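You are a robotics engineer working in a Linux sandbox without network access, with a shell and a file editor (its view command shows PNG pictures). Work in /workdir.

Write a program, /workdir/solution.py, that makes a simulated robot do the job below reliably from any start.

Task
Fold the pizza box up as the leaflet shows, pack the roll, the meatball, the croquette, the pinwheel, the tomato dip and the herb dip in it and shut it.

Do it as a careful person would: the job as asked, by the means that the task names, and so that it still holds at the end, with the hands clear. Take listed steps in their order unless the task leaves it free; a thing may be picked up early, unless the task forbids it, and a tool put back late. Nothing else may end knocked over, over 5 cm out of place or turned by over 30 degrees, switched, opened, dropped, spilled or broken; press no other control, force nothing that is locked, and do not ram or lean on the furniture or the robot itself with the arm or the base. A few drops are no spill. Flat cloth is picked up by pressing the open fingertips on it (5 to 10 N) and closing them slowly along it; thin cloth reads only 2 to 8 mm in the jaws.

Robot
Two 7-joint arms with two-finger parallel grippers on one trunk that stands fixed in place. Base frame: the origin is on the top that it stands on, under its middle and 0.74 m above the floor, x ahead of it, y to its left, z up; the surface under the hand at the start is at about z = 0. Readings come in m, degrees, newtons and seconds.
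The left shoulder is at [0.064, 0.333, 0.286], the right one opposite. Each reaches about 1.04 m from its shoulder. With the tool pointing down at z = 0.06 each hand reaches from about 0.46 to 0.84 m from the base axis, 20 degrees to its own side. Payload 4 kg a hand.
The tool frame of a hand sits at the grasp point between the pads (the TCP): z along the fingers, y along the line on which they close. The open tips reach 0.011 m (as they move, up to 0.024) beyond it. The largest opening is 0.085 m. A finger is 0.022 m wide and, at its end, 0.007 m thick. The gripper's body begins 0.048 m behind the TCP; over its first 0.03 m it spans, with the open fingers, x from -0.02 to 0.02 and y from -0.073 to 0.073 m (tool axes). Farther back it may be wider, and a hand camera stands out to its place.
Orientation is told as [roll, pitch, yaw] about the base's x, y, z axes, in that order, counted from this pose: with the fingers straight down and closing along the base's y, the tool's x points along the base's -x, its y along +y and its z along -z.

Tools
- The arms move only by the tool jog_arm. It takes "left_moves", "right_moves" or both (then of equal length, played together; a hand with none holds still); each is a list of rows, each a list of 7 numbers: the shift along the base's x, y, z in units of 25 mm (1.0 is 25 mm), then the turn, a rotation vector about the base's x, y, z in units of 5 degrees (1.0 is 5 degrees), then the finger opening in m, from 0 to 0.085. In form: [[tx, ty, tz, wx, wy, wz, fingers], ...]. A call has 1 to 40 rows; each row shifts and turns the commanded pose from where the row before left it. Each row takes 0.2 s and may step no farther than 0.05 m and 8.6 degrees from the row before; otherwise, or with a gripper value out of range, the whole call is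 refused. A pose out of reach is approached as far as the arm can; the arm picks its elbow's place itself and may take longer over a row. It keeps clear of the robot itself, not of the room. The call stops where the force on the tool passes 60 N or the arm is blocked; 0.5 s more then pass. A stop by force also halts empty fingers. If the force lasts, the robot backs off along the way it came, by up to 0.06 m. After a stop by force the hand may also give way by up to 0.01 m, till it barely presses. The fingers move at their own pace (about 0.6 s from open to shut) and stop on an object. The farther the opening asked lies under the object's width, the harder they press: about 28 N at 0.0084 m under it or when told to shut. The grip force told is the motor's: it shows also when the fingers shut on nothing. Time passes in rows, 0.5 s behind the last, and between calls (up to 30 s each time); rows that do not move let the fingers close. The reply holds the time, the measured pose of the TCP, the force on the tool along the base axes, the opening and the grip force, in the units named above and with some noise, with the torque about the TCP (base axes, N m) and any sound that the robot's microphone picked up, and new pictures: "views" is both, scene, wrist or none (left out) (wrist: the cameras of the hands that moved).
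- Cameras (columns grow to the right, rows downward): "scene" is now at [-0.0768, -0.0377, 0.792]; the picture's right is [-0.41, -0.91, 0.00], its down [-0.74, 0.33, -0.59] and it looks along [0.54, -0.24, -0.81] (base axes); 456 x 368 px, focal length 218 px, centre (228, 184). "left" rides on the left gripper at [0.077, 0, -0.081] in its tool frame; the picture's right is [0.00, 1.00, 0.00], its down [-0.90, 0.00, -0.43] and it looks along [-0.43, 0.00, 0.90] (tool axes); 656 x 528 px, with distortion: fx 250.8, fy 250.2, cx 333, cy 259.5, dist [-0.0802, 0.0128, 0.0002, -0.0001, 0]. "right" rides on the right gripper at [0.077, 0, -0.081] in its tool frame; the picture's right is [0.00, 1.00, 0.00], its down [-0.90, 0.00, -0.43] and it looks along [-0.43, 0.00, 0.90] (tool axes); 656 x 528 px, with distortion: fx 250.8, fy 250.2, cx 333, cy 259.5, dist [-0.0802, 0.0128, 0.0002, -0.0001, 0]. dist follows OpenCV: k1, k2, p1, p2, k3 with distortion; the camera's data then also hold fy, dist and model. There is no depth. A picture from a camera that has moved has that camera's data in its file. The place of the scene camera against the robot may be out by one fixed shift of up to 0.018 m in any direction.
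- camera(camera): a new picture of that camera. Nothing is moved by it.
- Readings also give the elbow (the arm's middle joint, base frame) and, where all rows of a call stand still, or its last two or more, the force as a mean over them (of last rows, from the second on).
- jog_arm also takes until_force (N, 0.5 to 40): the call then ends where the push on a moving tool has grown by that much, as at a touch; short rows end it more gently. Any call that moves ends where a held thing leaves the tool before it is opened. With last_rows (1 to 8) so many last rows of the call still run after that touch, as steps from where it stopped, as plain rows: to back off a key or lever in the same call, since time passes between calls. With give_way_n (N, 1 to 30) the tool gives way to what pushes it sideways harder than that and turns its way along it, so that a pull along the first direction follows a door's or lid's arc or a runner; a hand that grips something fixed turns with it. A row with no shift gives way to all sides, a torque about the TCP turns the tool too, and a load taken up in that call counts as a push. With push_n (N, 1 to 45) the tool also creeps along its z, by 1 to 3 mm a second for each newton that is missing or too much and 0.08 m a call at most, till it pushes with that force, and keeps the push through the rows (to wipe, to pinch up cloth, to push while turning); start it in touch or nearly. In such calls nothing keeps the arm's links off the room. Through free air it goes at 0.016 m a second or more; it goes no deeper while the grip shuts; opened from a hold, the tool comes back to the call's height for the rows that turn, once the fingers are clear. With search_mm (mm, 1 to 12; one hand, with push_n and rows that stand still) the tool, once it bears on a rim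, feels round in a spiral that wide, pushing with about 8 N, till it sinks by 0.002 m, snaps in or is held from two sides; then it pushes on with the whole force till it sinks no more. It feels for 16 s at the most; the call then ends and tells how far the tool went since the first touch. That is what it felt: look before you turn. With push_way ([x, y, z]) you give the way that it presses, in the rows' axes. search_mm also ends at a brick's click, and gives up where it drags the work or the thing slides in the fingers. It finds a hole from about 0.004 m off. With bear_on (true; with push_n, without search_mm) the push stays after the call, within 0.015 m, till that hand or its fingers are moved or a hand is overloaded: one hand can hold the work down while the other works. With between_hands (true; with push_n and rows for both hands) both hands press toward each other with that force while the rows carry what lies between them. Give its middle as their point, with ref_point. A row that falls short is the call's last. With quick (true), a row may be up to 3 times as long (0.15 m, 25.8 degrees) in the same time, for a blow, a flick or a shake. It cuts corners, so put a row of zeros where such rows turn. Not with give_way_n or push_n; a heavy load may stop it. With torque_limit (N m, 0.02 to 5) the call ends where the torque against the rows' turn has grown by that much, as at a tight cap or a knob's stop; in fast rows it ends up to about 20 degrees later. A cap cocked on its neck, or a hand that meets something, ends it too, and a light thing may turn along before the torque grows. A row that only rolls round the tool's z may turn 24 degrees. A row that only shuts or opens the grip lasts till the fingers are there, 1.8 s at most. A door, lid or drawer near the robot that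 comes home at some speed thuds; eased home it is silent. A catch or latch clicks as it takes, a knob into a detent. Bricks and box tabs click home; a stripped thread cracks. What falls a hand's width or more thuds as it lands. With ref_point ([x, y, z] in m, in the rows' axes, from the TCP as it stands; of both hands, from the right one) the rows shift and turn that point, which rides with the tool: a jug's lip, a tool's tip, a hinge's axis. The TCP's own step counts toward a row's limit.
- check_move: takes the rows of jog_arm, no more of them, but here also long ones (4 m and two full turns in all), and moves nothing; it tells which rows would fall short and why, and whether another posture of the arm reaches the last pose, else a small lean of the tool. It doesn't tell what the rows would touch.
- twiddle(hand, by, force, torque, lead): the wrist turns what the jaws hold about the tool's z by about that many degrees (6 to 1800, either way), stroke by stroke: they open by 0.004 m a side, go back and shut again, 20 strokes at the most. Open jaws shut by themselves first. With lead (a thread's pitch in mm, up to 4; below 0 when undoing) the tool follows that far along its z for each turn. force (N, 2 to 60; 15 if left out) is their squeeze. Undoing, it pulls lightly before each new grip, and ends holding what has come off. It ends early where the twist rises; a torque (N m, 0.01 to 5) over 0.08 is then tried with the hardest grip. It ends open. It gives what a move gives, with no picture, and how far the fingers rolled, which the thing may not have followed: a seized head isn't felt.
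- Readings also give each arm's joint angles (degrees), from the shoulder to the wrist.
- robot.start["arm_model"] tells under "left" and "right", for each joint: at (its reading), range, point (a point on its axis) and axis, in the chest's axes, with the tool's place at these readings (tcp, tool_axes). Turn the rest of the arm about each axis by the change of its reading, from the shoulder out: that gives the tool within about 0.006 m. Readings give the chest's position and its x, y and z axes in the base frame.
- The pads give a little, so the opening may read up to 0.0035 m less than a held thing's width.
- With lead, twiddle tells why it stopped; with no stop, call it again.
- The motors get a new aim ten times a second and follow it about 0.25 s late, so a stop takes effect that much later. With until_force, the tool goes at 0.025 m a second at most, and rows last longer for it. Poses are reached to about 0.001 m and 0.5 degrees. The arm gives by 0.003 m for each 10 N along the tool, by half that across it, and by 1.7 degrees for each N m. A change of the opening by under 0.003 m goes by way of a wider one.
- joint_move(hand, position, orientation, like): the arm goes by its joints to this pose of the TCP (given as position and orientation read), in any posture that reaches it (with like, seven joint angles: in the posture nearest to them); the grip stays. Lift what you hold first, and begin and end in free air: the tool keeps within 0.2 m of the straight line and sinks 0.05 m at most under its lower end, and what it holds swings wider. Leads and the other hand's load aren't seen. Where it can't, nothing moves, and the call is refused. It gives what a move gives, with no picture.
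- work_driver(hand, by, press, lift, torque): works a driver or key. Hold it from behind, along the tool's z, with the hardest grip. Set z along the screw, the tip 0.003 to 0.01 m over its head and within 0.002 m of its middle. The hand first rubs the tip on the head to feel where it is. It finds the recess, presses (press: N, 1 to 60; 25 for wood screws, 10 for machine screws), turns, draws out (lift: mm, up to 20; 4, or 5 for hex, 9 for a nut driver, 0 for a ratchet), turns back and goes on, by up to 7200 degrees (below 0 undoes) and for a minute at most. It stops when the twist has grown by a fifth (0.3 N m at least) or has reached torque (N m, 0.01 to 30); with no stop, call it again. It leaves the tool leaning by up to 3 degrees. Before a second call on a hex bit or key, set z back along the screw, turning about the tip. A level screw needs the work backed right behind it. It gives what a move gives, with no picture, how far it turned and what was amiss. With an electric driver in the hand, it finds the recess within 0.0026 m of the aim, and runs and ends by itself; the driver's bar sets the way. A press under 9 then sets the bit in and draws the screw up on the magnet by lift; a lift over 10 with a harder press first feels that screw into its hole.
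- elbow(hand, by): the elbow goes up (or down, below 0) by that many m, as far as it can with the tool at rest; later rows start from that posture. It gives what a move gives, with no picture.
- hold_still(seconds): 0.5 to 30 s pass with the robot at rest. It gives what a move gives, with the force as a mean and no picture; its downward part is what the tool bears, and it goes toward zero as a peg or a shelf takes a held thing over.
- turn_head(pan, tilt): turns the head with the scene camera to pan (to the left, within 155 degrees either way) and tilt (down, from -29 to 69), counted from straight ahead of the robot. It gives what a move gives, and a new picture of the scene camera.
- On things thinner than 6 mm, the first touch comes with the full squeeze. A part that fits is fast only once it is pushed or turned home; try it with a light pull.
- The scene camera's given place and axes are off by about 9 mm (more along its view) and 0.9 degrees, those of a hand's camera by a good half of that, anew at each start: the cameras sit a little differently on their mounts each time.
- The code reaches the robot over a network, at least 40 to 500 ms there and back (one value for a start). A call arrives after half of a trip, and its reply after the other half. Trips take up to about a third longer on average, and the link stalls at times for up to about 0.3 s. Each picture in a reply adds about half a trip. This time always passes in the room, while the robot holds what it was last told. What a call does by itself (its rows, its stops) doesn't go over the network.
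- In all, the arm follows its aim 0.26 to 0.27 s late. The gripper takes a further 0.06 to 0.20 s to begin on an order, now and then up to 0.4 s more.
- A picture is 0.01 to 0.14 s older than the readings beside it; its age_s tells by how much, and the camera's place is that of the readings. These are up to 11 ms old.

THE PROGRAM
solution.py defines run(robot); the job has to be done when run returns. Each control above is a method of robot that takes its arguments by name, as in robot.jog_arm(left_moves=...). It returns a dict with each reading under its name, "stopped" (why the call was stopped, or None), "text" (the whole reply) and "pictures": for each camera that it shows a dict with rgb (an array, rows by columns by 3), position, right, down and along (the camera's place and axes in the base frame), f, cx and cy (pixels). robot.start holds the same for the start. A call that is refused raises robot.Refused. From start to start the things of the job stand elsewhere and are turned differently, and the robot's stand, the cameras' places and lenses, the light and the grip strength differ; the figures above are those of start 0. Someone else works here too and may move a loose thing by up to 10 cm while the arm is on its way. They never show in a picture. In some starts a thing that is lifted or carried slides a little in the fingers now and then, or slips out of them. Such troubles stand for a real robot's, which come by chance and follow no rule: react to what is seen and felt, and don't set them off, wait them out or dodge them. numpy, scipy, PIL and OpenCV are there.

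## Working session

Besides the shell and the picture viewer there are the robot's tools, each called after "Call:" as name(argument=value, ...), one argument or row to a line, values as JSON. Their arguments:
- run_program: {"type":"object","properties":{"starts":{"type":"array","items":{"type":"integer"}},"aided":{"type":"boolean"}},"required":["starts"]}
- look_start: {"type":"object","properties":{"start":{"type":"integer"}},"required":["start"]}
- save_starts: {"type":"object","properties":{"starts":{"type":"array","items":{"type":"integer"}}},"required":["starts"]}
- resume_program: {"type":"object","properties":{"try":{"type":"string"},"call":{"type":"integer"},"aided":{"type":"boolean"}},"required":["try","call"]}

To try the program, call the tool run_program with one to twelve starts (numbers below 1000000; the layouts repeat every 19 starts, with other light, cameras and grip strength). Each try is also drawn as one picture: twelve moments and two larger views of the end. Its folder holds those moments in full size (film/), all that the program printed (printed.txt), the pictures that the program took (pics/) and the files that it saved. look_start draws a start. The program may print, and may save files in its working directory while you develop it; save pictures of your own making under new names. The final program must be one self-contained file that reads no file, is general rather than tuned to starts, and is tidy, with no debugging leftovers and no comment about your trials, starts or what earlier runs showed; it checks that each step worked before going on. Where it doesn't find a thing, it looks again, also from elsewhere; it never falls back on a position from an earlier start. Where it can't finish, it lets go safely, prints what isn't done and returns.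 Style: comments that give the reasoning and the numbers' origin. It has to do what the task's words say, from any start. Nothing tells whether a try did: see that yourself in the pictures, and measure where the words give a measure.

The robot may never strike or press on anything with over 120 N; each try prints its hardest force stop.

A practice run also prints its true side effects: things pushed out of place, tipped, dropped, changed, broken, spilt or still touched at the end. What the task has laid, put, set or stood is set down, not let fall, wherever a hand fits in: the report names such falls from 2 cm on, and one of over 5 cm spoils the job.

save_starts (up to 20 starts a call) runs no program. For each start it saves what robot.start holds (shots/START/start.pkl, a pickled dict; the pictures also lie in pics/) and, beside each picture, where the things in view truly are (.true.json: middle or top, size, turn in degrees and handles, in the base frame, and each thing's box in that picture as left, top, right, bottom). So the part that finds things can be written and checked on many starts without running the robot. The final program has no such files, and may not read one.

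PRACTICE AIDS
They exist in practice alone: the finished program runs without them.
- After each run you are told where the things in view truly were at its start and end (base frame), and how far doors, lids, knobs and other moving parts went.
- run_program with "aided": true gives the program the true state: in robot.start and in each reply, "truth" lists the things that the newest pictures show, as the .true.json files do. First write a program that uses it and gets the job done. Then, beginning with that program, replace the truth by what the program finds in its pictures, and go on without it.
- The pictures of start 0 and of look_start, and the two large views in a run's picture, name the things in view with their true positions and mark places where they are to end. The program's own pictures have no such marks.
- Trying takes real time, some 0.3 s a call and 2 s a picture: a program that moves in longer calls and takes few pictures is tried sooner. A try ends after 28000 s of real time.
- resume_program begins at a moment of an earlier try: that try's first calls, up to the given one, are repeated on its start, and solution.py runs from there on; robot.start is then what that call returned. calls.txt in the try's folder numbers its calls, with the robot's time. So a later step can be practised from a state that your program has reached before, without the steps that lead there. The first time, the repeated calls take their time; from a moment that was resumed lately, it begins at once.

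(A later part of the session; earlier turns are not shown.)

```bash
cd /workdir && ls && cat mk.sh && cat last.py && cat geo.py
```

```text
__pycache__
dev
g.py
geo.py
k0.py
last.py
maps.py
mk.sh
pics
runs
shots
solution.py
src
start0
tab.py
#!/bin/bash
cd /workdir; python3 - "$@" <<'P'
import sys,pickle,glob,zlib
a=sys.argv[1:]; r=None
if len(a)>1: r=zlib.compress(pickle.load(open(glob.glob(f'runs/{a[1]}*/**/hist.pkl',recursive=True)[0],'rb'))[int(a[2])])
open('solution.py','w').write(''.join(open(f).read() for f in sorted(glob.glob('src/*.py')))+f'RESUME={r!r}\n'+open('dev/harness.py').read()+open(a[0]).read())
P
python3 -m py_compile solution.py
import glob,sys,os,cv2,numpy as np
d=sorted(glob.glob('/workdir/runs/*'),key=lambda p:int(os.path.basename(p).split('_')[0]))[-1]
print(d)
for f in glob.glob(d+'/**/log.txt',recursive=True): print(''.join(l for l in open(f) if l[0]!='.' or len(sys.argv)>1))
if os.path.exists(d+'/printed.txt'): print(open(d+'/printed.txt').read()[-1500:])
fs=sorted(glob.glob(d+'/**/v[0-9]*.png',recursive=True))
if fs:
    ims=[]
    for f in fs[-12:]:
        im=cv2.imread(f)
        if 'scene' not in f: im=im[:430]
        im=cv2.resize(im,(492,322),interpolation=cv2.INTER_AREA); im=(255*(im/255.)**.7).astype(np.uint8)
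        cv2.putText(im,os.path.basename(f)[1:-4],(5,315),0,.6,(0,255,255),2); ims.append(im)
    while len(ims)%3: ims.append(ims[0]*0)
    cv2.imwrite('/workdir/pics/last.png',np.vstack([np.hstack(ims[i:i+3]) for i in range(0,len(ims),3)]))
import json,numpy as np,cv2
def loadpic(path):
    c=json.load(open(path[:-4]+'.json')); c={k:(np.array(v) if isinstance(v,list) else v) for k,v in c.items()}
    c['rgb']=cv2.imread(path)[:,:,::-1].copy(); return c
def project(c,P):
    d=np.asarray(P,float)-c['position']
    z=d@c['along'];x=d@c['right']/z;y=d@c['down']/z
    if c.get('dist') is not None:
        k1,k2,p1,p2,k3=c['dist'];r2=x*x+y*y;k=1+k1*r2+k2*r2*r2+k3*r2**3
        x,y=x*k+2*p1*x*y+p2*(r2+2*x*x),y*k+p1*(r2+2*y*y)+2*p2*x*y
    return np.stack([c['cx']+c['f']*x,c['cy']+c.get('fy',c['f'])*y],-1)
def ortho(c,o,yaw,xr,yr,res,z=0.003):
    xs=np.arange(xr[0],xr[1],res);ys=np.arange(yr[1],yr[0],-res)
    X,Y=np.meshgrid(xs,ys);a=np.radians(yaw)
    P=np.stack([o[0]+X*np.cos(a)-Y*np.sin(a),o[1]+X*np.sin(a)+Y*np.cos(a),X*0+z],-1)
    uv=project(c,P).astype(np.float32)
    uv[((P-c['position'])@c['along'])<0.01]=-100
    return cv2.remap(c['rgb'],uv[...,0],uv[...,1],cv2.INTER_CUBIC)
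```

```bash
cd /workdir && cat src/a_geometry.py src/b_arms.py
```

```text
"""Fold a pizza box from its flat blank, pack six things in it and shut it.

Lengths are in mm, angles in degrees and forces in N throughout.
"""
import itertools
from collections import namedtuple

import cv2
import numpy as np
from scipy import ndimage
from scipy.optimize import least_squares
from scipy.spatial.transform import Rotation


class Failed(Exception):
    """A step did not work."""


# ---------------------------------------------------------------- geometry

HANDS = ("left", "right")
OTHER = {"left": "right", "right": "left"}
OPEN = 85.0

# tip: the point midway between the fingertips' ends; R: the tool's axes; w: the opening.
Pose = namedtuple("Pose", "tip R w")


def vec(*values):
    return np.array(values, float)


X, Y, Z = np.eye(3)


def sind(angle):
    return np.sin(np.radians(angle))


def cosd(angle):
    return np.cos(np.radians(angle))


def norm(v):
    return np.linalg.norm(v, axis=-1)


def unit(v):
    return v / np.maximum(norm(v), 1e-9)[..., None]


def wrap(angle):
    return (angle + 180) % 360 - 180


def azimuth(v):
    return np.degrees(np.arctan2(v[1], v[0]))


def turn(axis, angle=1.0):
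    return Rotation.from_rotvec(np.asarray(axis, float) * angle, degrees=True).as_matrix()


def turn_between(first, second):
    return Rotation.from_matrix(second @ first.T).as_rotvec(degrees=True)


def down(camera, lean=0.0, toward=0.0):
    """Fingers down, the camera on the side `camera`, the wrist leaning to the side `toward`."""
    return turn(turn(Z, toward) @ Y, lean) @ turn(Z, camera) @ np.diag([1.0, -1.0, -1.0])


def tip_reach(w):
    """Fingertips beyond the TCP: 11 open, 24 shut, on the arc of a 57.5 mm link."""
    return np.sqrt(57.5 ** 2 - (w / 2 - 5.5) ** 2) - 33.0


def tcp_of(pose):
    return pose.tip - pose.R[:, 2] * tip_reach(pose.w)


def shifted(pose, by):
    return pose._replace(tip=pose.tip + by)


def at_height(pose, z):
    return shifted(pose, Z * (z - pose.tip[2]))


def blend(a, b, t):
    return Pose(a.tip + (b.tip - a.tip) * t, turn(turn_between(a.R, b.R), t) @ a.R, a.w + (b.w - a.w) * t)


class Frame:
    """A frame turned about the vertical."""

    def __init__(self, origin, yaw):
        self.origin = vec(*origin, 0)[:3]
        self.yaw = wrap(yaw)
        self.R = turn(Z, yaw)

    def point(self, local):
        return np.asarray(local, float) @ self.R.T + self.origin

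    def local(self, point):
        return (np.asarray(point, float) - self.origin) @ self.R

    def pose(self, tip, R, w=0.0):
        return Pose(self.point(tip), self.R @ R, w)

    def local_pose(self, pose):
        return Pose(self.local(pose.tip), self.R.T @ pose.R, pose.w)

    def child(self, origin, yaw):
        return Frame(self.point(vec(*origin, 0)[:3]), self.yaw + yaw)


# ---------------------------------------------------------------- the arms

# From robot.start["arm_model"] with all joints at zero: a ball shoulder, an elbow and a ball wrist.
UPPER_ARM, FOREARM, WRIST_TO_TCP = 420.8, 314.3, 309.5
SIDE = {"left": 1, "right": -1}
SHOULDER = {hand: vec(60, 330 * SIDE[hand], 285.8) for hand in HANDS}
JOINT_LIMITS = vec(175, 126, 175, 145, 175, 117, 175)

# Balls that cover a hand, as seen by the other hand's camera:
# x, y, the share of the opening that adds to y, z from the TCP when shut, radius.
FINGER_BALLS = np.array([(0, 4, .5, 13, 11), (0, 5, .5, -6, 13), (0, 16, .5, -26, 17),
                         (0, 34, .27, -45, 17), (0, 48, .1, -64, 16)])
HAND_BALLS = np.vstack([FINGER_BALLS, FINGER_BALLS * vec(1, -1, -1, 1, 1),
                        [(0, 0, 0, -68, 30), (0, 0, 0, -100, 41), (77, 0, 0, -92, 30), (55, 0, 0, -125, 25)],
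                        [(0, 0, 0, z, 46) for z in (-140, -182, -225, -267, -WRIST_TO_TCP)]])
FOREARM_SHARES = np.linspace(0, 6 / 7, 7)
UPPER_ARM_SHARES = np.linspace(.4, .88, 5)
RADII = np.r_[HAND_BALLS[:, 4], [48] * len(FOREARM_SHARES), [52] * len(UPPER_ARM_SHARES)]

# Balls (x, y, z, radius) that cover the arms' feet, the head's post with its foot, and the head.
BODY = np.array([(60, 330 * s, z, r) for s in (1, -1)
                 for z, r in ((0, 50), (45, 50), (90, 50), (135, 50), (180, 50), (230, 55), (286, 66))]
                + [(0, 0, 0, 57), (0, 0, 45, 57), (0, 0, 85, 50), (58, 0, 103, 30), (-100, 0, 790, 100)]
                + [(-5 - .14 * h, 0, 100 + h, 30) for h in range(0, 640, 40)], float)


def postures(hand, poses):
    """Joint angles, covering balls and spare reach for each pose, with the elbow straight up."""
    R = np.array([p.R for p in poses])
    w = np.array([p.w for p in poses], float)
    tool = R[:, :, 2]
    tcp = np.array([p.tip for p in poses]) - tool * tip_reach(w)[:, None]
    shoulder, side = SHOULDER[hand], SIDE[hand]
    wrist = tcp - WRIST_TO_TCP * tool
    span, line = norm(wrist - shoulder), unit(wrist - shoulder)
    along = (UPPER_ARM ** 2 - FOREARM ** 2 + span ** 2) / (2 * span)
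    off = np.sqrt(np.maximum(UPPER_ARM ** 2 - along ** 2, 1))
    elbow = shoulder + along[:, None] * line + off[:, None] * unit(Z - line * line[:, 2:])
    upper, fore = unit(elbow - shoulder), unit(wrist - elbow)
    hinge = unit(np.cross(Z, line))
    wrist_hinge = unit(np.cross(fore, tool))

    def angle(a, b, axis):
        return np.degrees(np.arctan2((np.cross(a, b) * axis).sum(-1), (a * b).sum(-1)))

    joints = np.stack([-side * angle(Y, hinge, Z), angle(Z, upper, hinge), 0 * span, angle(upper, fore, hinge),
                       side * angle(hinge, wrist_hinge, fore), angle(fore, tool, wrist_hinge),
                       side * angle(wrist_hinge, -R[:, :, 1], tool)], -1)
    x, y, share, z, _ = HAND_BALLS.T
    pulled_back = (tip_reach(0) - tip_reach(w))[:, None] * np.abs(2 * share)
    local = np.stack(np.broadcast_arrays(x, y + share * w[:, None], z - pulled_back), -1)
    balls = np.concatenate([tcp[:, None] + local @ R.transpose(0, 2, 1),
                            elbow[:, None] + FOREARM_SHARES[:, None] * (wrist - elbow)[:, None],
                            shoulder + UPPER_ARM_SHARES[:, None] * (elbow - shoulder)[:, None]], 1)
    return joints, balls, UPPER_ARM + FOREARM - span


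def pose_at(hand, joints, w):
    """Forward kinematics."""
    side, q = SIDE[hand], joints
    upper = Rotation.from_euler("ZY", [-side * q[0], q[1]], degrees=True).as_matrix()
    fore = upper @ Rotation.from_euler("ZY", [side * q[2], q[3]], degrees=True).as_matrix()
    tool = fore @ Rotation.from_euler("ZYZ", [side * q[4], q[5], side * q[6] + 180], degrees=True).as_matrix()
    wrist = SHOULDER[hand] + UPPER_ARM * upper[:, 2] + FOREARM * fore[:, 2]
    return Pose(wrist + (WRIST_TO_TCP + tip_reach(w)) * tool[:, 2], tool, w)


def gaps(balls, obstacles):
    """For each posture's balls, the smallest gap to the obstacle balls (x, y, z, radius)."""
    centres = obstacles[:, :3]
    squares = (balls ** 2).sum(-1)[..., None] + (centres ** 2).sum(-1) - 2 * balls @ centres.T
    return (np.sqrt(np.maximum(squares, 0)) - obstacles[:, 3] - RADII[:, None]).min((-1, -2))


def arm_balls(hand, poses):
    """The room that an arm takes up in these poses, as obstacle balls."""
    balls = postures(hand, poses)[1]
    return np.c_[balls.reshape(-1, 3), np.tile(RADII, len(poses))]


class Arms:
    """Moves the two arms and keeps track of the poses that they were told."""

    def __init__(self, robot):
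        self.robot = robot
        self.reply = robot.start
        self.told = {hand: self.measured(hand)._replace(w=OPEN) for hand in HANDS}
        # Walls may stand close by: the links stay in this box, which grows only
        # toward places where things of the job are seen to lie.
        self.room = np.array([(-200.0, -510.0), (620.0, 510.0)])
        self.obstacles = np.zeros((0, 4))

    def measured(self, hand):
        R = Rotation.from_euler("xyz", self.reply[hand + "_orientation"], degrees=True).as_matrix() @ down(180)
        w = self.reply[hand + "_width"] * 1000
        return Pose(np.array(self.reply[hand + "_position"]) * 1000 + R[:, 2] * tip_reach(w), R, w)

    def joints(self, hand):
        return np.array(self.reply[hand + "_joint angles"])

    def force(self, hand):
        return np.array(self.reply[hand + "_contact_force"])

    def ease(self, hand, poses, avoid=None):
        """For each pose the smallest margin, mm or about as many degrees, to any limit or obstacle."""
        joints, balls, spare = postures(hand, poses)
        margins = (JOINT_LIMITS - np.abs(joints) - vec(5, 5, 5, 1, 10, 2, 12)) * vec(1, 1, 1, 4, 1, 2, 1)
        obstacles = np.vstack([BODY, self.obstacles] + ([] if avoid is None else [avoid]))
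        walls = np.minimum(balls[..., :2] - self.room[0], self.room[1] - balls[..., :2]).min(-1) - RADII
        # A nearly straight wrist or elbow makes the joints race.
        return np.min([margins.min(1), 2 * (joints[:, 5] - 12), spare - 12, gaps(balls, obstacles), walls.min(1)], 0)

    def play(self, paths, **options):
        """Go through one pose a row with each hand named. Returns False if the call was stopped."""
        count = max(len(path) for path in paths.values())
        for first in range(0, count, 40):
            moves = {}
            for hand, path in paths.items():
                rows = moves[hand + "_moves"] = []
                for index in range(first, min(count, first + 40)):
                    last, pose = self.told[hand], path[min(index, len(path) - 1)]
                    rows.append(np.r_[(tcp_of(pose) - tcp_of(last)) / 25, turn_between(last.R, pose.R) / 5,
                                      np.clip(pose.w, 0, OPEN) / 1000].tolist())
                    self.told[hand] = pose
            self.reply = self.robot.jog_arm(**moves, **options)
            short = "out of reach" in self.reply["text"]
            if short or self.reply["stopped"]:
                for hand in paths:
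                    pose = self.measured(hand)
                    w = self.told[hand].w
                    self.told[hand] = Pose(tcp_of(pose) + pose.R[:, 2] * tip_reach(w), pose.R, w)
                if short:
                    raise Failed("a pose was out of reach")
                return False
        return True

    def move(self, hand, *poses, pace=25.0, rest=0):
        """Straight lines that start and end gently, at up to `pace` mm a row."""
        path, last = [], self.told[hand]
        for pose in poses:
            length, angle = norm(pose.tip - last.tip), norm(turn_between(last.R, pose.R))
            count = int(max(1.5 * length / pace, angle / 5, np.sqrt(length / 1.5), np.sqrt(angle))) + 1
            path += [blend(last, pose, t * t * (3 - 2 * t)) for t in np.arange(1, count + 1) / count]
            last = pose
        self.finish({hand: path + path[-1:] * rest})

    def trace(self, hand, poses, pace=5.0, rest=2):
        """Through the poses at an even pace, for work in contact."""
        self.trace_both({hand: poses}, pace, rest)

    def trace_both(self, routes, pace=5.0, rest=2):
        paths = {hand: [self.told[hand]] for hand in routes}
        for poses in zip(*routes.values()):
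            legs = [(path[-1], pose) for path, pose in zip(paths.values(), poses)]
            count = int(max(max(norm(b.tip - a.tip) / pace, norm(turn_between(a.R, b.R)) / 4) for a, b in legs)) + 1
            for path, (a, b) in zip(paths.values(), legs):
                path += [blend(a, b, t) for t in np.arange(1, count + 1) / count]
        self.finish({hand: path[1:] + path[-1:] * rest for hand, path in paths.items()})

    def finish(self, paths):
        if not self.play(paths):
            raise Failed("a move was stopped: %s" % self.reply["stopped"])

    def grip(self, hand, w):
        """Set the opening with the TCP at rest; returns the opening reached."""
        pose = self.told[hand]
        self.finish({hand: [Pose(tcp_of(pose) + pose.R[:, 2] * tip_reach(w), pose.R, w)] * 3})
        return self.measured(hand).w

    def swing(self, hand, pose):
        """A move by the joints, which ends with the elbow straight up."""
        orientation = Rotation.from_matrix(pose.R @ down(180).T).as_euler("xyz", degrees=True)
        self.reply = self.robot.joint_move(hand=hand, position=(tcp_of(pose) / 1000).tolist(),
                                           orientation=orientation.tolist(),
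                                           like=postures(hand, [pose])[0][0].tolist())
        self.told[hand] = pose
        if self.reply["stopped"]:
            self.told[hand] = self.measured(hand)._replace(w=pose.w)
            raise Failed("a move was stopped: %s" % self.reply["stopped"])

    def way_margin(self, hand, stops, floor, avoid):
        """The smallest margin along joint moves through these poses."""
        joints = postures(hand, stops)[0]
        poses = [pose_at(hand, a + (b - a) * t, stops[0].w) for a, b in zip(joints, joints[1:])
                 for t in np.linspace(0, 1, int(np.max(np.abs(b - a) / vec(3, 3, 3, 3, 6, 5, 15))) + 3)[1:]]
        return min(self.ease(hand, poses, avoid).min(), min(pose.tip[2] for pose in poses) - floor + 20)

    def travel(self, hand, goal, floor, avoid=None):
        """Go through free air to the goal with the fingertips over `floor`, clear of the other arm."""
        start = self.told[hand]
        goal = goal._replace(w=start.w)
        other = arm_balls(OTHER[hand], [self.told[OTHER[hand]]])
        avoid = other if avoid is None else np.vstack([other, avoid])
        wanted = min(12, self.ease(hand, [start, goal], avoid).min() - 3)
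        random = np.random.default_rng(0)
        best_margin, best = -np.inf, None
        for attempt in range(400):
            # First the direct way, then ever wider detours from both of its ends.
            spread = min(15 + 4 * attempt, 170)
            detours = [shifted(pose, random.normal(0, spread, 3) * vec(1, 1, 0) + Z * random.uniform(0, 1.5 * spread))
                       for pose in (start, goal)] if attempt else []
            if detours and self.ease(hand, detours, avoid).min() < wanted:
                continue
            margin = self.way_margin(hand, [start] + detours + [goal], floor, avoid)
            if margin > best_margin:
                best_margin, best = margin, detours + [goal]
            if margin >= wanted:
                break
        if best_margin < min(wanted, 0):
            raise Failed("no free way for the %s arm" % hand)
        for pose in best:
            self.swing(hand, pose)
```

```bash
cd /workdir && cat src/e_job.py dev/harness.py dev/e5.py
```

```text
# ---------------------------------------------------------------- the job

CARD = 3.0
HOVER = 75.0


def crease(box, name, along=0.0):
    """A frame on a crease: x points out over the flat panel, y runs along the crease."""
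    origin, yaw = {"left side": ((-96.5, 0), 180), "right side": ((96.5, 0), 0),
                   "front wall": ((0, -78.2), -90), "back wall": ((0, 74.7), 90),
                   "left wing": ((-92, 198), 180), "right wing": ((92, 198), 0),
                   "flap": ((0, 257.6), 90)}[name]
    return box.child(origin, yaw).child((0, along), 0)


def pusher(frame, camera, out, z, lean=2.0):
    """Shut fingers whose leading lower edge lies `out` from the crease and `z` over the table."""
    return frame.pose(vec(out, 0, z) + turn(Y, lean) @ X * 11, down(camera, lean))


class Job:
    def __init__(self, robot):
        self.robot = robot
        self.arms = Arms(robot)
        self.box = None
        self.holder = None
        self.table = 0.0
        self.floor = HOVER

    def park_pose(self, hand):
        return Pose(vec(340, 300 * SIDE[hand], 250), down(-90 * SIDE[hand]), self.arms.told[hand].w)

    def rise(self, hand, z=None):
        pose = self.arms.told[hand]
        z = z or self.floor
        if pose.tip[2] < z - 1:
            self.arms.move(hand, at_height(pose, z))
        if self.holder == hand:
            self.holder = None

    def park(self, hand):
        self.rise(hand)
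        if norm(self.arms.told[hand].tip - self.park_pose(hand).tip) > 1:
            self.arms.travel(hand, self.park_pose(hand), self.floor)

    def approach(self, hand, pose):
        """Bring a hand to hover over a pose."""
        self.rise(hand)
        if abs(self.arms.told[hand].w - pose.w) > 1:
            self.arms.move(hand, self.arms.told[hand]._replace(w=pose.w), rest=2)
        self.arms.travel(hand, at_height(pose, max(self.floor, pose.tip[2])), self.floor)

    def hold_poses(self, box, spots):
        poses = []
        for u, v in spots:
            for lean, toward, camera in itertools.product((12, 25, 36), range(0, 360, 30), (0, 180)):
                R = down(toward + camera, lean, toward)
                poses.append(box.pose((u, v, CARD + 11 * sind(lean)), R))
        return poses

    def plan(self, box, variants, spots, keep=True):
        """Choose the working hand, a variant (key -> poses) and where the other hand holds."""
        arms, holds = self.arms, self.hold_poses(box, spots)
        options = []
        for hand in HANDS:
            other = OTHER[hand]
            hold_ease = None
            for key, poses in variants.items():
                poses = poses + [at_height(p, max(self.floor, p.tip[2])) for p in (poses[0], poses[-1])]
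                ease = arms.ease(hand, poses).min()
                if ease < 0:
                    continue
                swept = arm_balls(hand, poses)
                if hold_ease is None:
                    hold_ease = np.minimum(arms.ease(other, holds),
                                           arms.ease(other, [at_height(p, self.floor) for p in holds]))
                    usable = np.flatnonzero(hold_ease > 0)
                    hold_joints, hold_balls, _ = postures(other, holds)
                turn_cost = np.abs(postures(hand, poses[:1])[0][0] - arms.joints(hand)).max() / 90
                if keep and self.holder == other:
                    local = box.local(arms.told[other].tip)
                    if min(norm(local[:2] - spot) for spot in spots) < 12:
                        margin = min(ease, gaps(postures(other, [arms.told[other]])[1], swept)[0])
                        options.append((min(margin, 25) + 10 * (margin > 8) - turn_cost, margin, hand, key, None))
                if len(usable):
                    margin = np.minimum(np.minimum(gaps(hold_balls[usable], swept), hold_ease[usable]), ease)
                    merit = (np.minimum(margin, 25) - 10 * np.array([1 + holds[i].R[2, 2] for i in usable])
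                             - np.abs(hold_joints[usable] - arms.joints(other)).max(1) / 180)
                    best = np.argmax(merit)
                    options.append((merit[best] - turn_cost, margin[best], hand, key, holds[usable[best]]))
        if not options:
            return -np.inf, None, None, None
        return max(options, key=lambda option: option[0])[1:]

    def prepare(self, variants, spots):
        """Set one hand down on the card; returns the other hand and the variant that it can do."""
        margin, hand, key, hold = self.plan(self.box, variants, spots)
        note("plan", margin, hand, key, hold and self.box.local(hold.tip), hold and -self.box.R.T @ hold.R[:, 2] * 10)
        if margin < 0:
            raise Failed("the arms cannot reach this fold together")
        if hold is not None:
            arms, other = self.arms, OTHER[hand]
            self.rise(hand)
            swept = arm_balls(other, [hold, at_height(hold, self.floor)])
            if gaps(postures(hand, [arms.told[hand]])[1], swept)[0] < 60:
                self.park(hand)
            self.approach(other, hold)
            arms.move(other, shifted(hold, 4 * Z))
            self.press(other, shifted(hold, -5 * Z), -Z, 36)
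            self.holder = other
        return hand, key

    def press(self, hand, pose, way, force, most=12.0):
        """Go to the pose and on along `way` till the hand pushes with that force."""
        extra = 0.0
        while extra <= most:
            self.arms.trace(hand, [shifted(pose, way * extra)], pace=3, rest=3)
            missing = force + self.arms.force(hand) @ way
            if missing < .1 * force:
                return extra
            extra += np.clip(missing / (4 if way[2] else 1.8), 1, 4)
        raise Failed("the hand met nothing to press on")

    def lift_edge(self, hand, frame, camera, length, angle, push):
        """Prise a flat panel up by friction on its 3 mm edge."""
        arms = self.arms
        arms.move(hand, pusher(frame, camera, length + 7, 6))
        arms.trace(hand, [pusher(frame, camera, length + 6, -.7)], pace=3)
        extra = self.press(hand, pusher(frame, camera, length - push * .4, -.7), -frame.R[:, 0], push)
        bite = push * .4 + extra
        arc = [pusher(frame, camera, (length - bite) * cosd(a) - .5 * bite * sind(a), (length - .4 * bite) * sind(a))
               for a in np.linspace(0, angle, 11)]
        arms.trace(hand, arc, pace=4)
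        arms.trace(hand, [pusher(frame, camera, length + 6, (length - 3) * sind(angle))], pace=6, rest=0)

    def fold_flat(self, name, length, target, spots, places):
        def arc(frame, camera, first, last):
            radius = length - 10
            return [pusher(frame, camera, length * cosd(a) + 1.5 * sind(a), max(2, length * sind(a) - 8.5)) if a < 90
                    else pusher(frame, camera, radius * cosd(a) + 1.5 * sind(a) - 2, 1.5 + radius * sind(a) - 1.5 * cosd(a))
                    for a in np.linspace(first, last, int(abs(last - first) / 7) + 2)]

        variants = {}
        for along, camera in itertools.product(places, (0, 180)):
            frame = crease(self.box, name, along)
            variants[along, camera] = [pusher(frame, camera, length + 7, 0)] + arc(frame, camera, 60, target)[::-4][::-1]
        hand, (along, camera) = self.prepare(variants, spots)
        self.approach(hand, variants[along, camera][0])
        self.relocate(hand)
        frame = crease(self.box, name, along)
        self.lift_edge(hand, frame, camera, length, 50, 14)
        self.relocate(hand)
        self.arms.trace(hand, [pusher(frame, camera, length + 6, 3)] + arc(frame, camera, 18, target), rest=3)
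        self.relocate(hand)
        self.arms.trace(hand, arc(frame, camera, target, 60), pace=8, rest=0)
        self.rise(hand)
        self.relocate(hand)

    def fold_ear(self, side, end, target):
        """side: -1 left, 1 right; end: -1 front, 1 back."""
        def stroke(camera, angles):
            hinge = vec(96.5 * side, 71.5 if end > 0 else -75, 20)
            poses = []
            for a in angles:
                along, outward = vec(-side * sind(a), end * cosd(a), 0), vec(side * cosd(a), end * sind(a), 0)
                half = 11 * abs(sind(a)) + 11.5 * abs(cosd(a))
                poses.append(self.box.pose(hinge + 33 * along + (half + 1.5) * outward, down(camera)))
            return poses

        variants = {camera: stroke(camera, np.linspace(-25, target, 6)) for camera in (0, 90, 180, 270)}
        spots = [(u, v) for u in (-45, 0, 45) for v in (-25, 25) if u * side <= 0 or v * end < 0]
        hand, camera = self.prepare(variants, spots)
        self.approach(hand, variants[camera][0])
        self.relocate(hand)
        poses = stroke(camera, np.linspace(-25, target, 24))
        self.arms.move(hand, poses[0])
        self.arms.trace(hand, poses, pace=7)
        self.relocate(hand)
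        self.arms.trace(hand, stroke(camera, np.linspace(target, 70, 10)), pace=9, rest=0)
        self.rise(hand)
        self.relocate(hand)

    def slide(self, hand, spot, camera, goal):
        start = self.box
        local = Pose(vec(*spot, CARD), down(camera), OPEN)
        self.approach(hand, start.pose(*local))
        self.arms.move(hand, shifted(start.pose(*local), 4 * Z))
        self.press(hand, shifted(start.pose(*local), -4 * Z), -Z, 18)
        local = start.local_pose(self.arms.told[hand])
        frames = [Frame(start.origin + (goal.origin - start.origin) * t, start.yaw + wrap(goal.yaw - start.yaw) * t)
                  for t in np.linspace(0, 1, 40)]
        self.arms.trace(hand, [frame.pose(*local) for frame in frames], pace=8)
        self.rise(hand)
        self.relocate(hand)


# ---- development harness
import pickle, sys, time
np.set_printoptions(precision=1,suppress=True,linewidth=200)
_log=open('log.txt','w')
def note(*a): print(*[round(float(x),1) if isinstance(x,(float,np.floating)) else x for x in a],file=_log,flush=True)
class Spy:
    def __init__(s,robot): s.r=robot; s.start=robot.start; s.Refused=robot.Refused; s.n=0; s.job=None; s.pics=[]
    def __getattr__(s,name):
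        def call(**kw):
            s.n+=1
            try: r=getattr(s.r,name)(**kw)
            except s.Refused as e:
                note(f'#{s.n} REFUSED',name,e); raise
            if name in('jog_arm','joint_move'):
                j=s.job; j.arms.reply=r; f=sys._getframe(1)
                while f.f_locals.get('self') is j.arms: f=f.f_back
                B=j.box or Frame((0,0),0); t=f'#{s.n} {r["clock"]:.0f}s {f.f_code.co_name} '
                quiet=True
                for h in HANDS:
                    if h+'_moves' in kw or kw.get('hand')==h:
                        m=j.arms.measured(h); F=B.R.T@j.arms.force(h)
                        t+=f'{h[0]}{B.local(m.tip)} '+(f'e{B.R.T@(m.tip-j.arms.told[h].tip)} w{m.w:.1f} F{F} ' if name=='jog_arm' else f'JM{np.round(j.arms.joints(h)).astype(int)}')
                        quiet&=norm(F)<2
                ex=[l[:120] for l in r['text'].split('\n') if not l.startswith(('left_','right_','clock','chest','head','stops so')) and 'joints allow' not in l]
                note(('.' if quiet and not ex else '')+t,*ex)
            for c,p in (r.get('pictures') or {}).items():
                cv2.imwrite(f'v{s.n:03d}_{c}.png',p['rgb'][:,:,::-1])
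                pickle.dump(dict(cam={k:v for k,v in p.items() if k!='rgb'},truth=r.get('truth'),reply={k:v for k,v in s.job.arms.reply.items() if k not in('pictures','truth')}),open(f'v{s.n:03d}_{c}.pkl','wb'))
            return r
        return call
def true_look(job,*cams):
    seen={}
    for c in cams: seen.update({t['name']:t for t in job.robot.camera(camera=c).get('truth') or []})
    t=' '.join(f"{''.join(x[0] for x in n.split()[2:]).upper()}={v['now']:.0f}" for n,v in sorted(seen.items()) if 'now' in v and n.startswith('pizza') and abs(v['now'])>1.5)
    b=seen['pizza box']
    P=[(vec(0,0),seen['pizza box inside']['top']),(vec(0,-1.75),b['centre'])]+[(vec(*v),seen['pizza box '+n]['pivot']) for n,v in (('left side',(-96.5,-1.75)),('right side',(96.5,-1.75)),('front wall',(0,-78.2)),('back wall',(0,74.7))) if 'pizza box '+n in seen]
    a=np.array([p[0] for p in P]);c=np.array([p[1][:2] for p in P])*1000
    ys=b['yaw']+np.linspace(-.5,.5,21); e=[np.var(c-a@turn(Z,y)[:2,:2].T,0).sum()+.1*(y-b['yaw'])**2 for y in ys]; y=ys[np.argmin(e)]
    F=Frame((c-a@turn(Z,y)[:2,:2].T).mean(0),y)
    note(f'#{job.robot.n} LOOK',t,F.origin[:2],F.yaw,f"tilt{b['tilt']}" if b['tilt'] else '')
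    return F,seen
def _relocate(self,hand): self.box=true_look(self,hand)[0]
if not hasattr(Job,'relocate'): Job.relocate=_relocate
_hist={}
def _plain(x):
    if isinstance(x,Pose): return ('__P',tuple(x))
    if isinstance(x,dict): return {k:_plain(v) for k,v in x.items()}
    if isinstance(x,list): return [_plain(v) for v in x]
    if type(x).__name__ in globals() and hasattr(x,'__dict__'): return ('__O',type(x).__name__,{k:_plain(v) for k,v in x.__dict__.items() if k not in('robot','reply','arms')})
    return x
def _unplain(x,job):
    if isinstance(x,tuple) and len(x) and isinstance(x[0],str):
        if x[0]=='__P': return Pose(*x[1])
        if x[0]=='__O':
            o=object.__new__(globals()[x[1]]); o.__dict__.update(_unplain(x[2],job)); o.robot=job.robot; o.arms=job.arms; return o
    if isinstance(x,dict): return {k:_unplain(v,job) for k,v in x.items()}
    if isinstance(x,list): return [_unplain(v,job) for v in x]
    return x
def mark(job,name):
    note(f'==== {name} at call {job.robot.n}')
    _hist[job.robot.n]=pickle.dumps((job.robot.n,_plain(job)[2],_plain(job.arms)[2])); pickle.dump(_hist,open('hist.pkl','wb'))
def begin(robot):
    spy=Spy(robot); job=spy.job=Job(spy)
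    if RESUME:
        import zlib
        spy.n,a,b=pickle.loads(zlib.decompress(RESUME)); job.__dict__.update(_unplain(a,job)); job.arms.__dict__.update(_unplain(b,job))
    return job
def run(robot):
    j=begin(robot); a=j.arms; L,R=HANDS
    a.room[0,1]=-900
    j.box,T=true_look(j,'scene')
    j.park(R)
    for n,to in (('tomato dip',(390,120)),('herb dip',(390,210))):
        p=np.array(T[n]['centre'])*1000
        g=Pose(vec(p[0],p[1],10),down(0),70)
        j.approach(L,g); a.move(L,g); note('w',a.grip(L,0)); z=a.told[L].tip[2]; j.rise(L)
        q=Pose(vec(*to,z+.5),down(0),0)
        j.approach(L,q); a.move(L,q); a.grip(L,70); j.rise(L)
    mark(j,'dips')
    j.slide(L,(0,0),180,Frame((290,-115),190))
    mark(j,'slid')
    spots=[(u,v) for u in (-45,0,45) for v in (-25,25)]
    j.fold_flat('left side',39.5,160,[s for s in spots if s[0]>=0],(-25,25)); mark(j,'ls')
    j.fold_flat('right side',39.5,160,[s for s in spots if s[0]<=0],(-25,25)); mark(j,'rs')
    for s,e in ((1,-1),(-1,-1),(-1,1),(1,1)):
        j.fold_ear(s,e,160); mark(j,'ear')
```

```bash
cd /workdir && ls runs pics dev && python3 last.py x | tail -40
```

```text
dev:
e1.py
e2.py
e3.py
e4.py
e5.py
harness.py
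lib.py

pics:
blank.png
g.png
last.png
leaf.png
leaf2.png
maps.png
ortho.png
scenes.png

runs:
002_start1
003_start11
004_start11
005_start11
006_start11
007_start11
008_start11
009_start11
010_start11
011_start11
012_start11
013_start17
014_start17
015_start17
.#16 48s approach l[ 364.8 -395.4   78. ] JM[ 21  24   1 121   0  34 -20]
.#17 50s run l[ 364.7 -395.8    5.4] e[ 0.6 -0.   2.8] w48.2 F[0.  0.8 0.4] 
.#18 52s run l[ 364.7 -395.8   10.7] e[0.6 0.  0.2] w70.7 F[-0.1  0.3  0. ] 
.#19 54s rise l[ 364.9 -395.7   75.7] e[0.8 0.1 0.7] w70.7 F[ 0.2 -0.5 -0.9] 
==== dips at call 19
.#20 55s approach l[ 364.1 -394.9   75.6] e[0.  0.9 0.6] w85.1 F[-0.3 -0.7 -0.3] 
.#21 57s approach l[ 306.3 -425.4  157.2] JM[ 23  23   1 105   0  52 -22]
.#22 61s approach l[ 63.    5.1 115.6] JM[ 76  48   0  66   0  66 -17]
#23 REFUSED joint_move it found no way there; nothing moved

y.run_path("solution.py")["run"](Robot())
  File "solution.py", line 608, in run
    j.slide(L,(0,0),180,Frame((290,-115),190))
    ~~~~~~~^^^^^^^^^^^^^^^^^^^^^^^^^^^^^^^^^^^
  File "solution.py", line 517, in slide
    self.approach(hand, start.pose(*local))
    ~~~~~~~~~~~~~^^^^^^^^^^^^^^^^^^^^^^^^^^
  File "solution.py", line 382, in approach
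    self.arms.travel(hand, at_height(pose, max(self.floor, pose.tip[2])), self.floor)
    ~~~~~~~~~~~~~~~~^^^^^^^^^^^^^^^^^^^^^^^^^^^^^^^^^^^^^^^^^^^^^^^^^^^^^^^^^^^^^^^^^
  File "solution.py", line 329, in travel
    self.swing(hand, pose)
    ~~~~~~~~~~^^^^^^^^^^^^
  File "solution.py", line 290, in swing
    self.reply = self.robot.joint_move(hand=hand, position=(tcp_of(pose) / 1000).tolist(),
                 ~~~~~~~~~~~~~~~~~~~~~^^^^^^^^^^^^^^^^^^^^^^^^^^^^^^^^^^^^^^^^^^^^^^^^^^^^
                                       orientation=orientation.tolist(),
                                       ^^^^^^^^^^^^^^^^^^^^^^^^^^^^^^^^^
                                       like=postures(hand, [pose])[0][0].tolist())
                                       ^^^^^^^^^^^^^^^^^^^^^^^^^^^^^^^^^^^^^^^^^^^
  File "solution.py", line 539, in call
    try: r=getattr(s.r,name)(**kw)
           ~~~~~~~~~~~~~~~~~^^^^^^
           ~~~~~~~~~~~~^^
Refused: it found no way there; nothing moved
```

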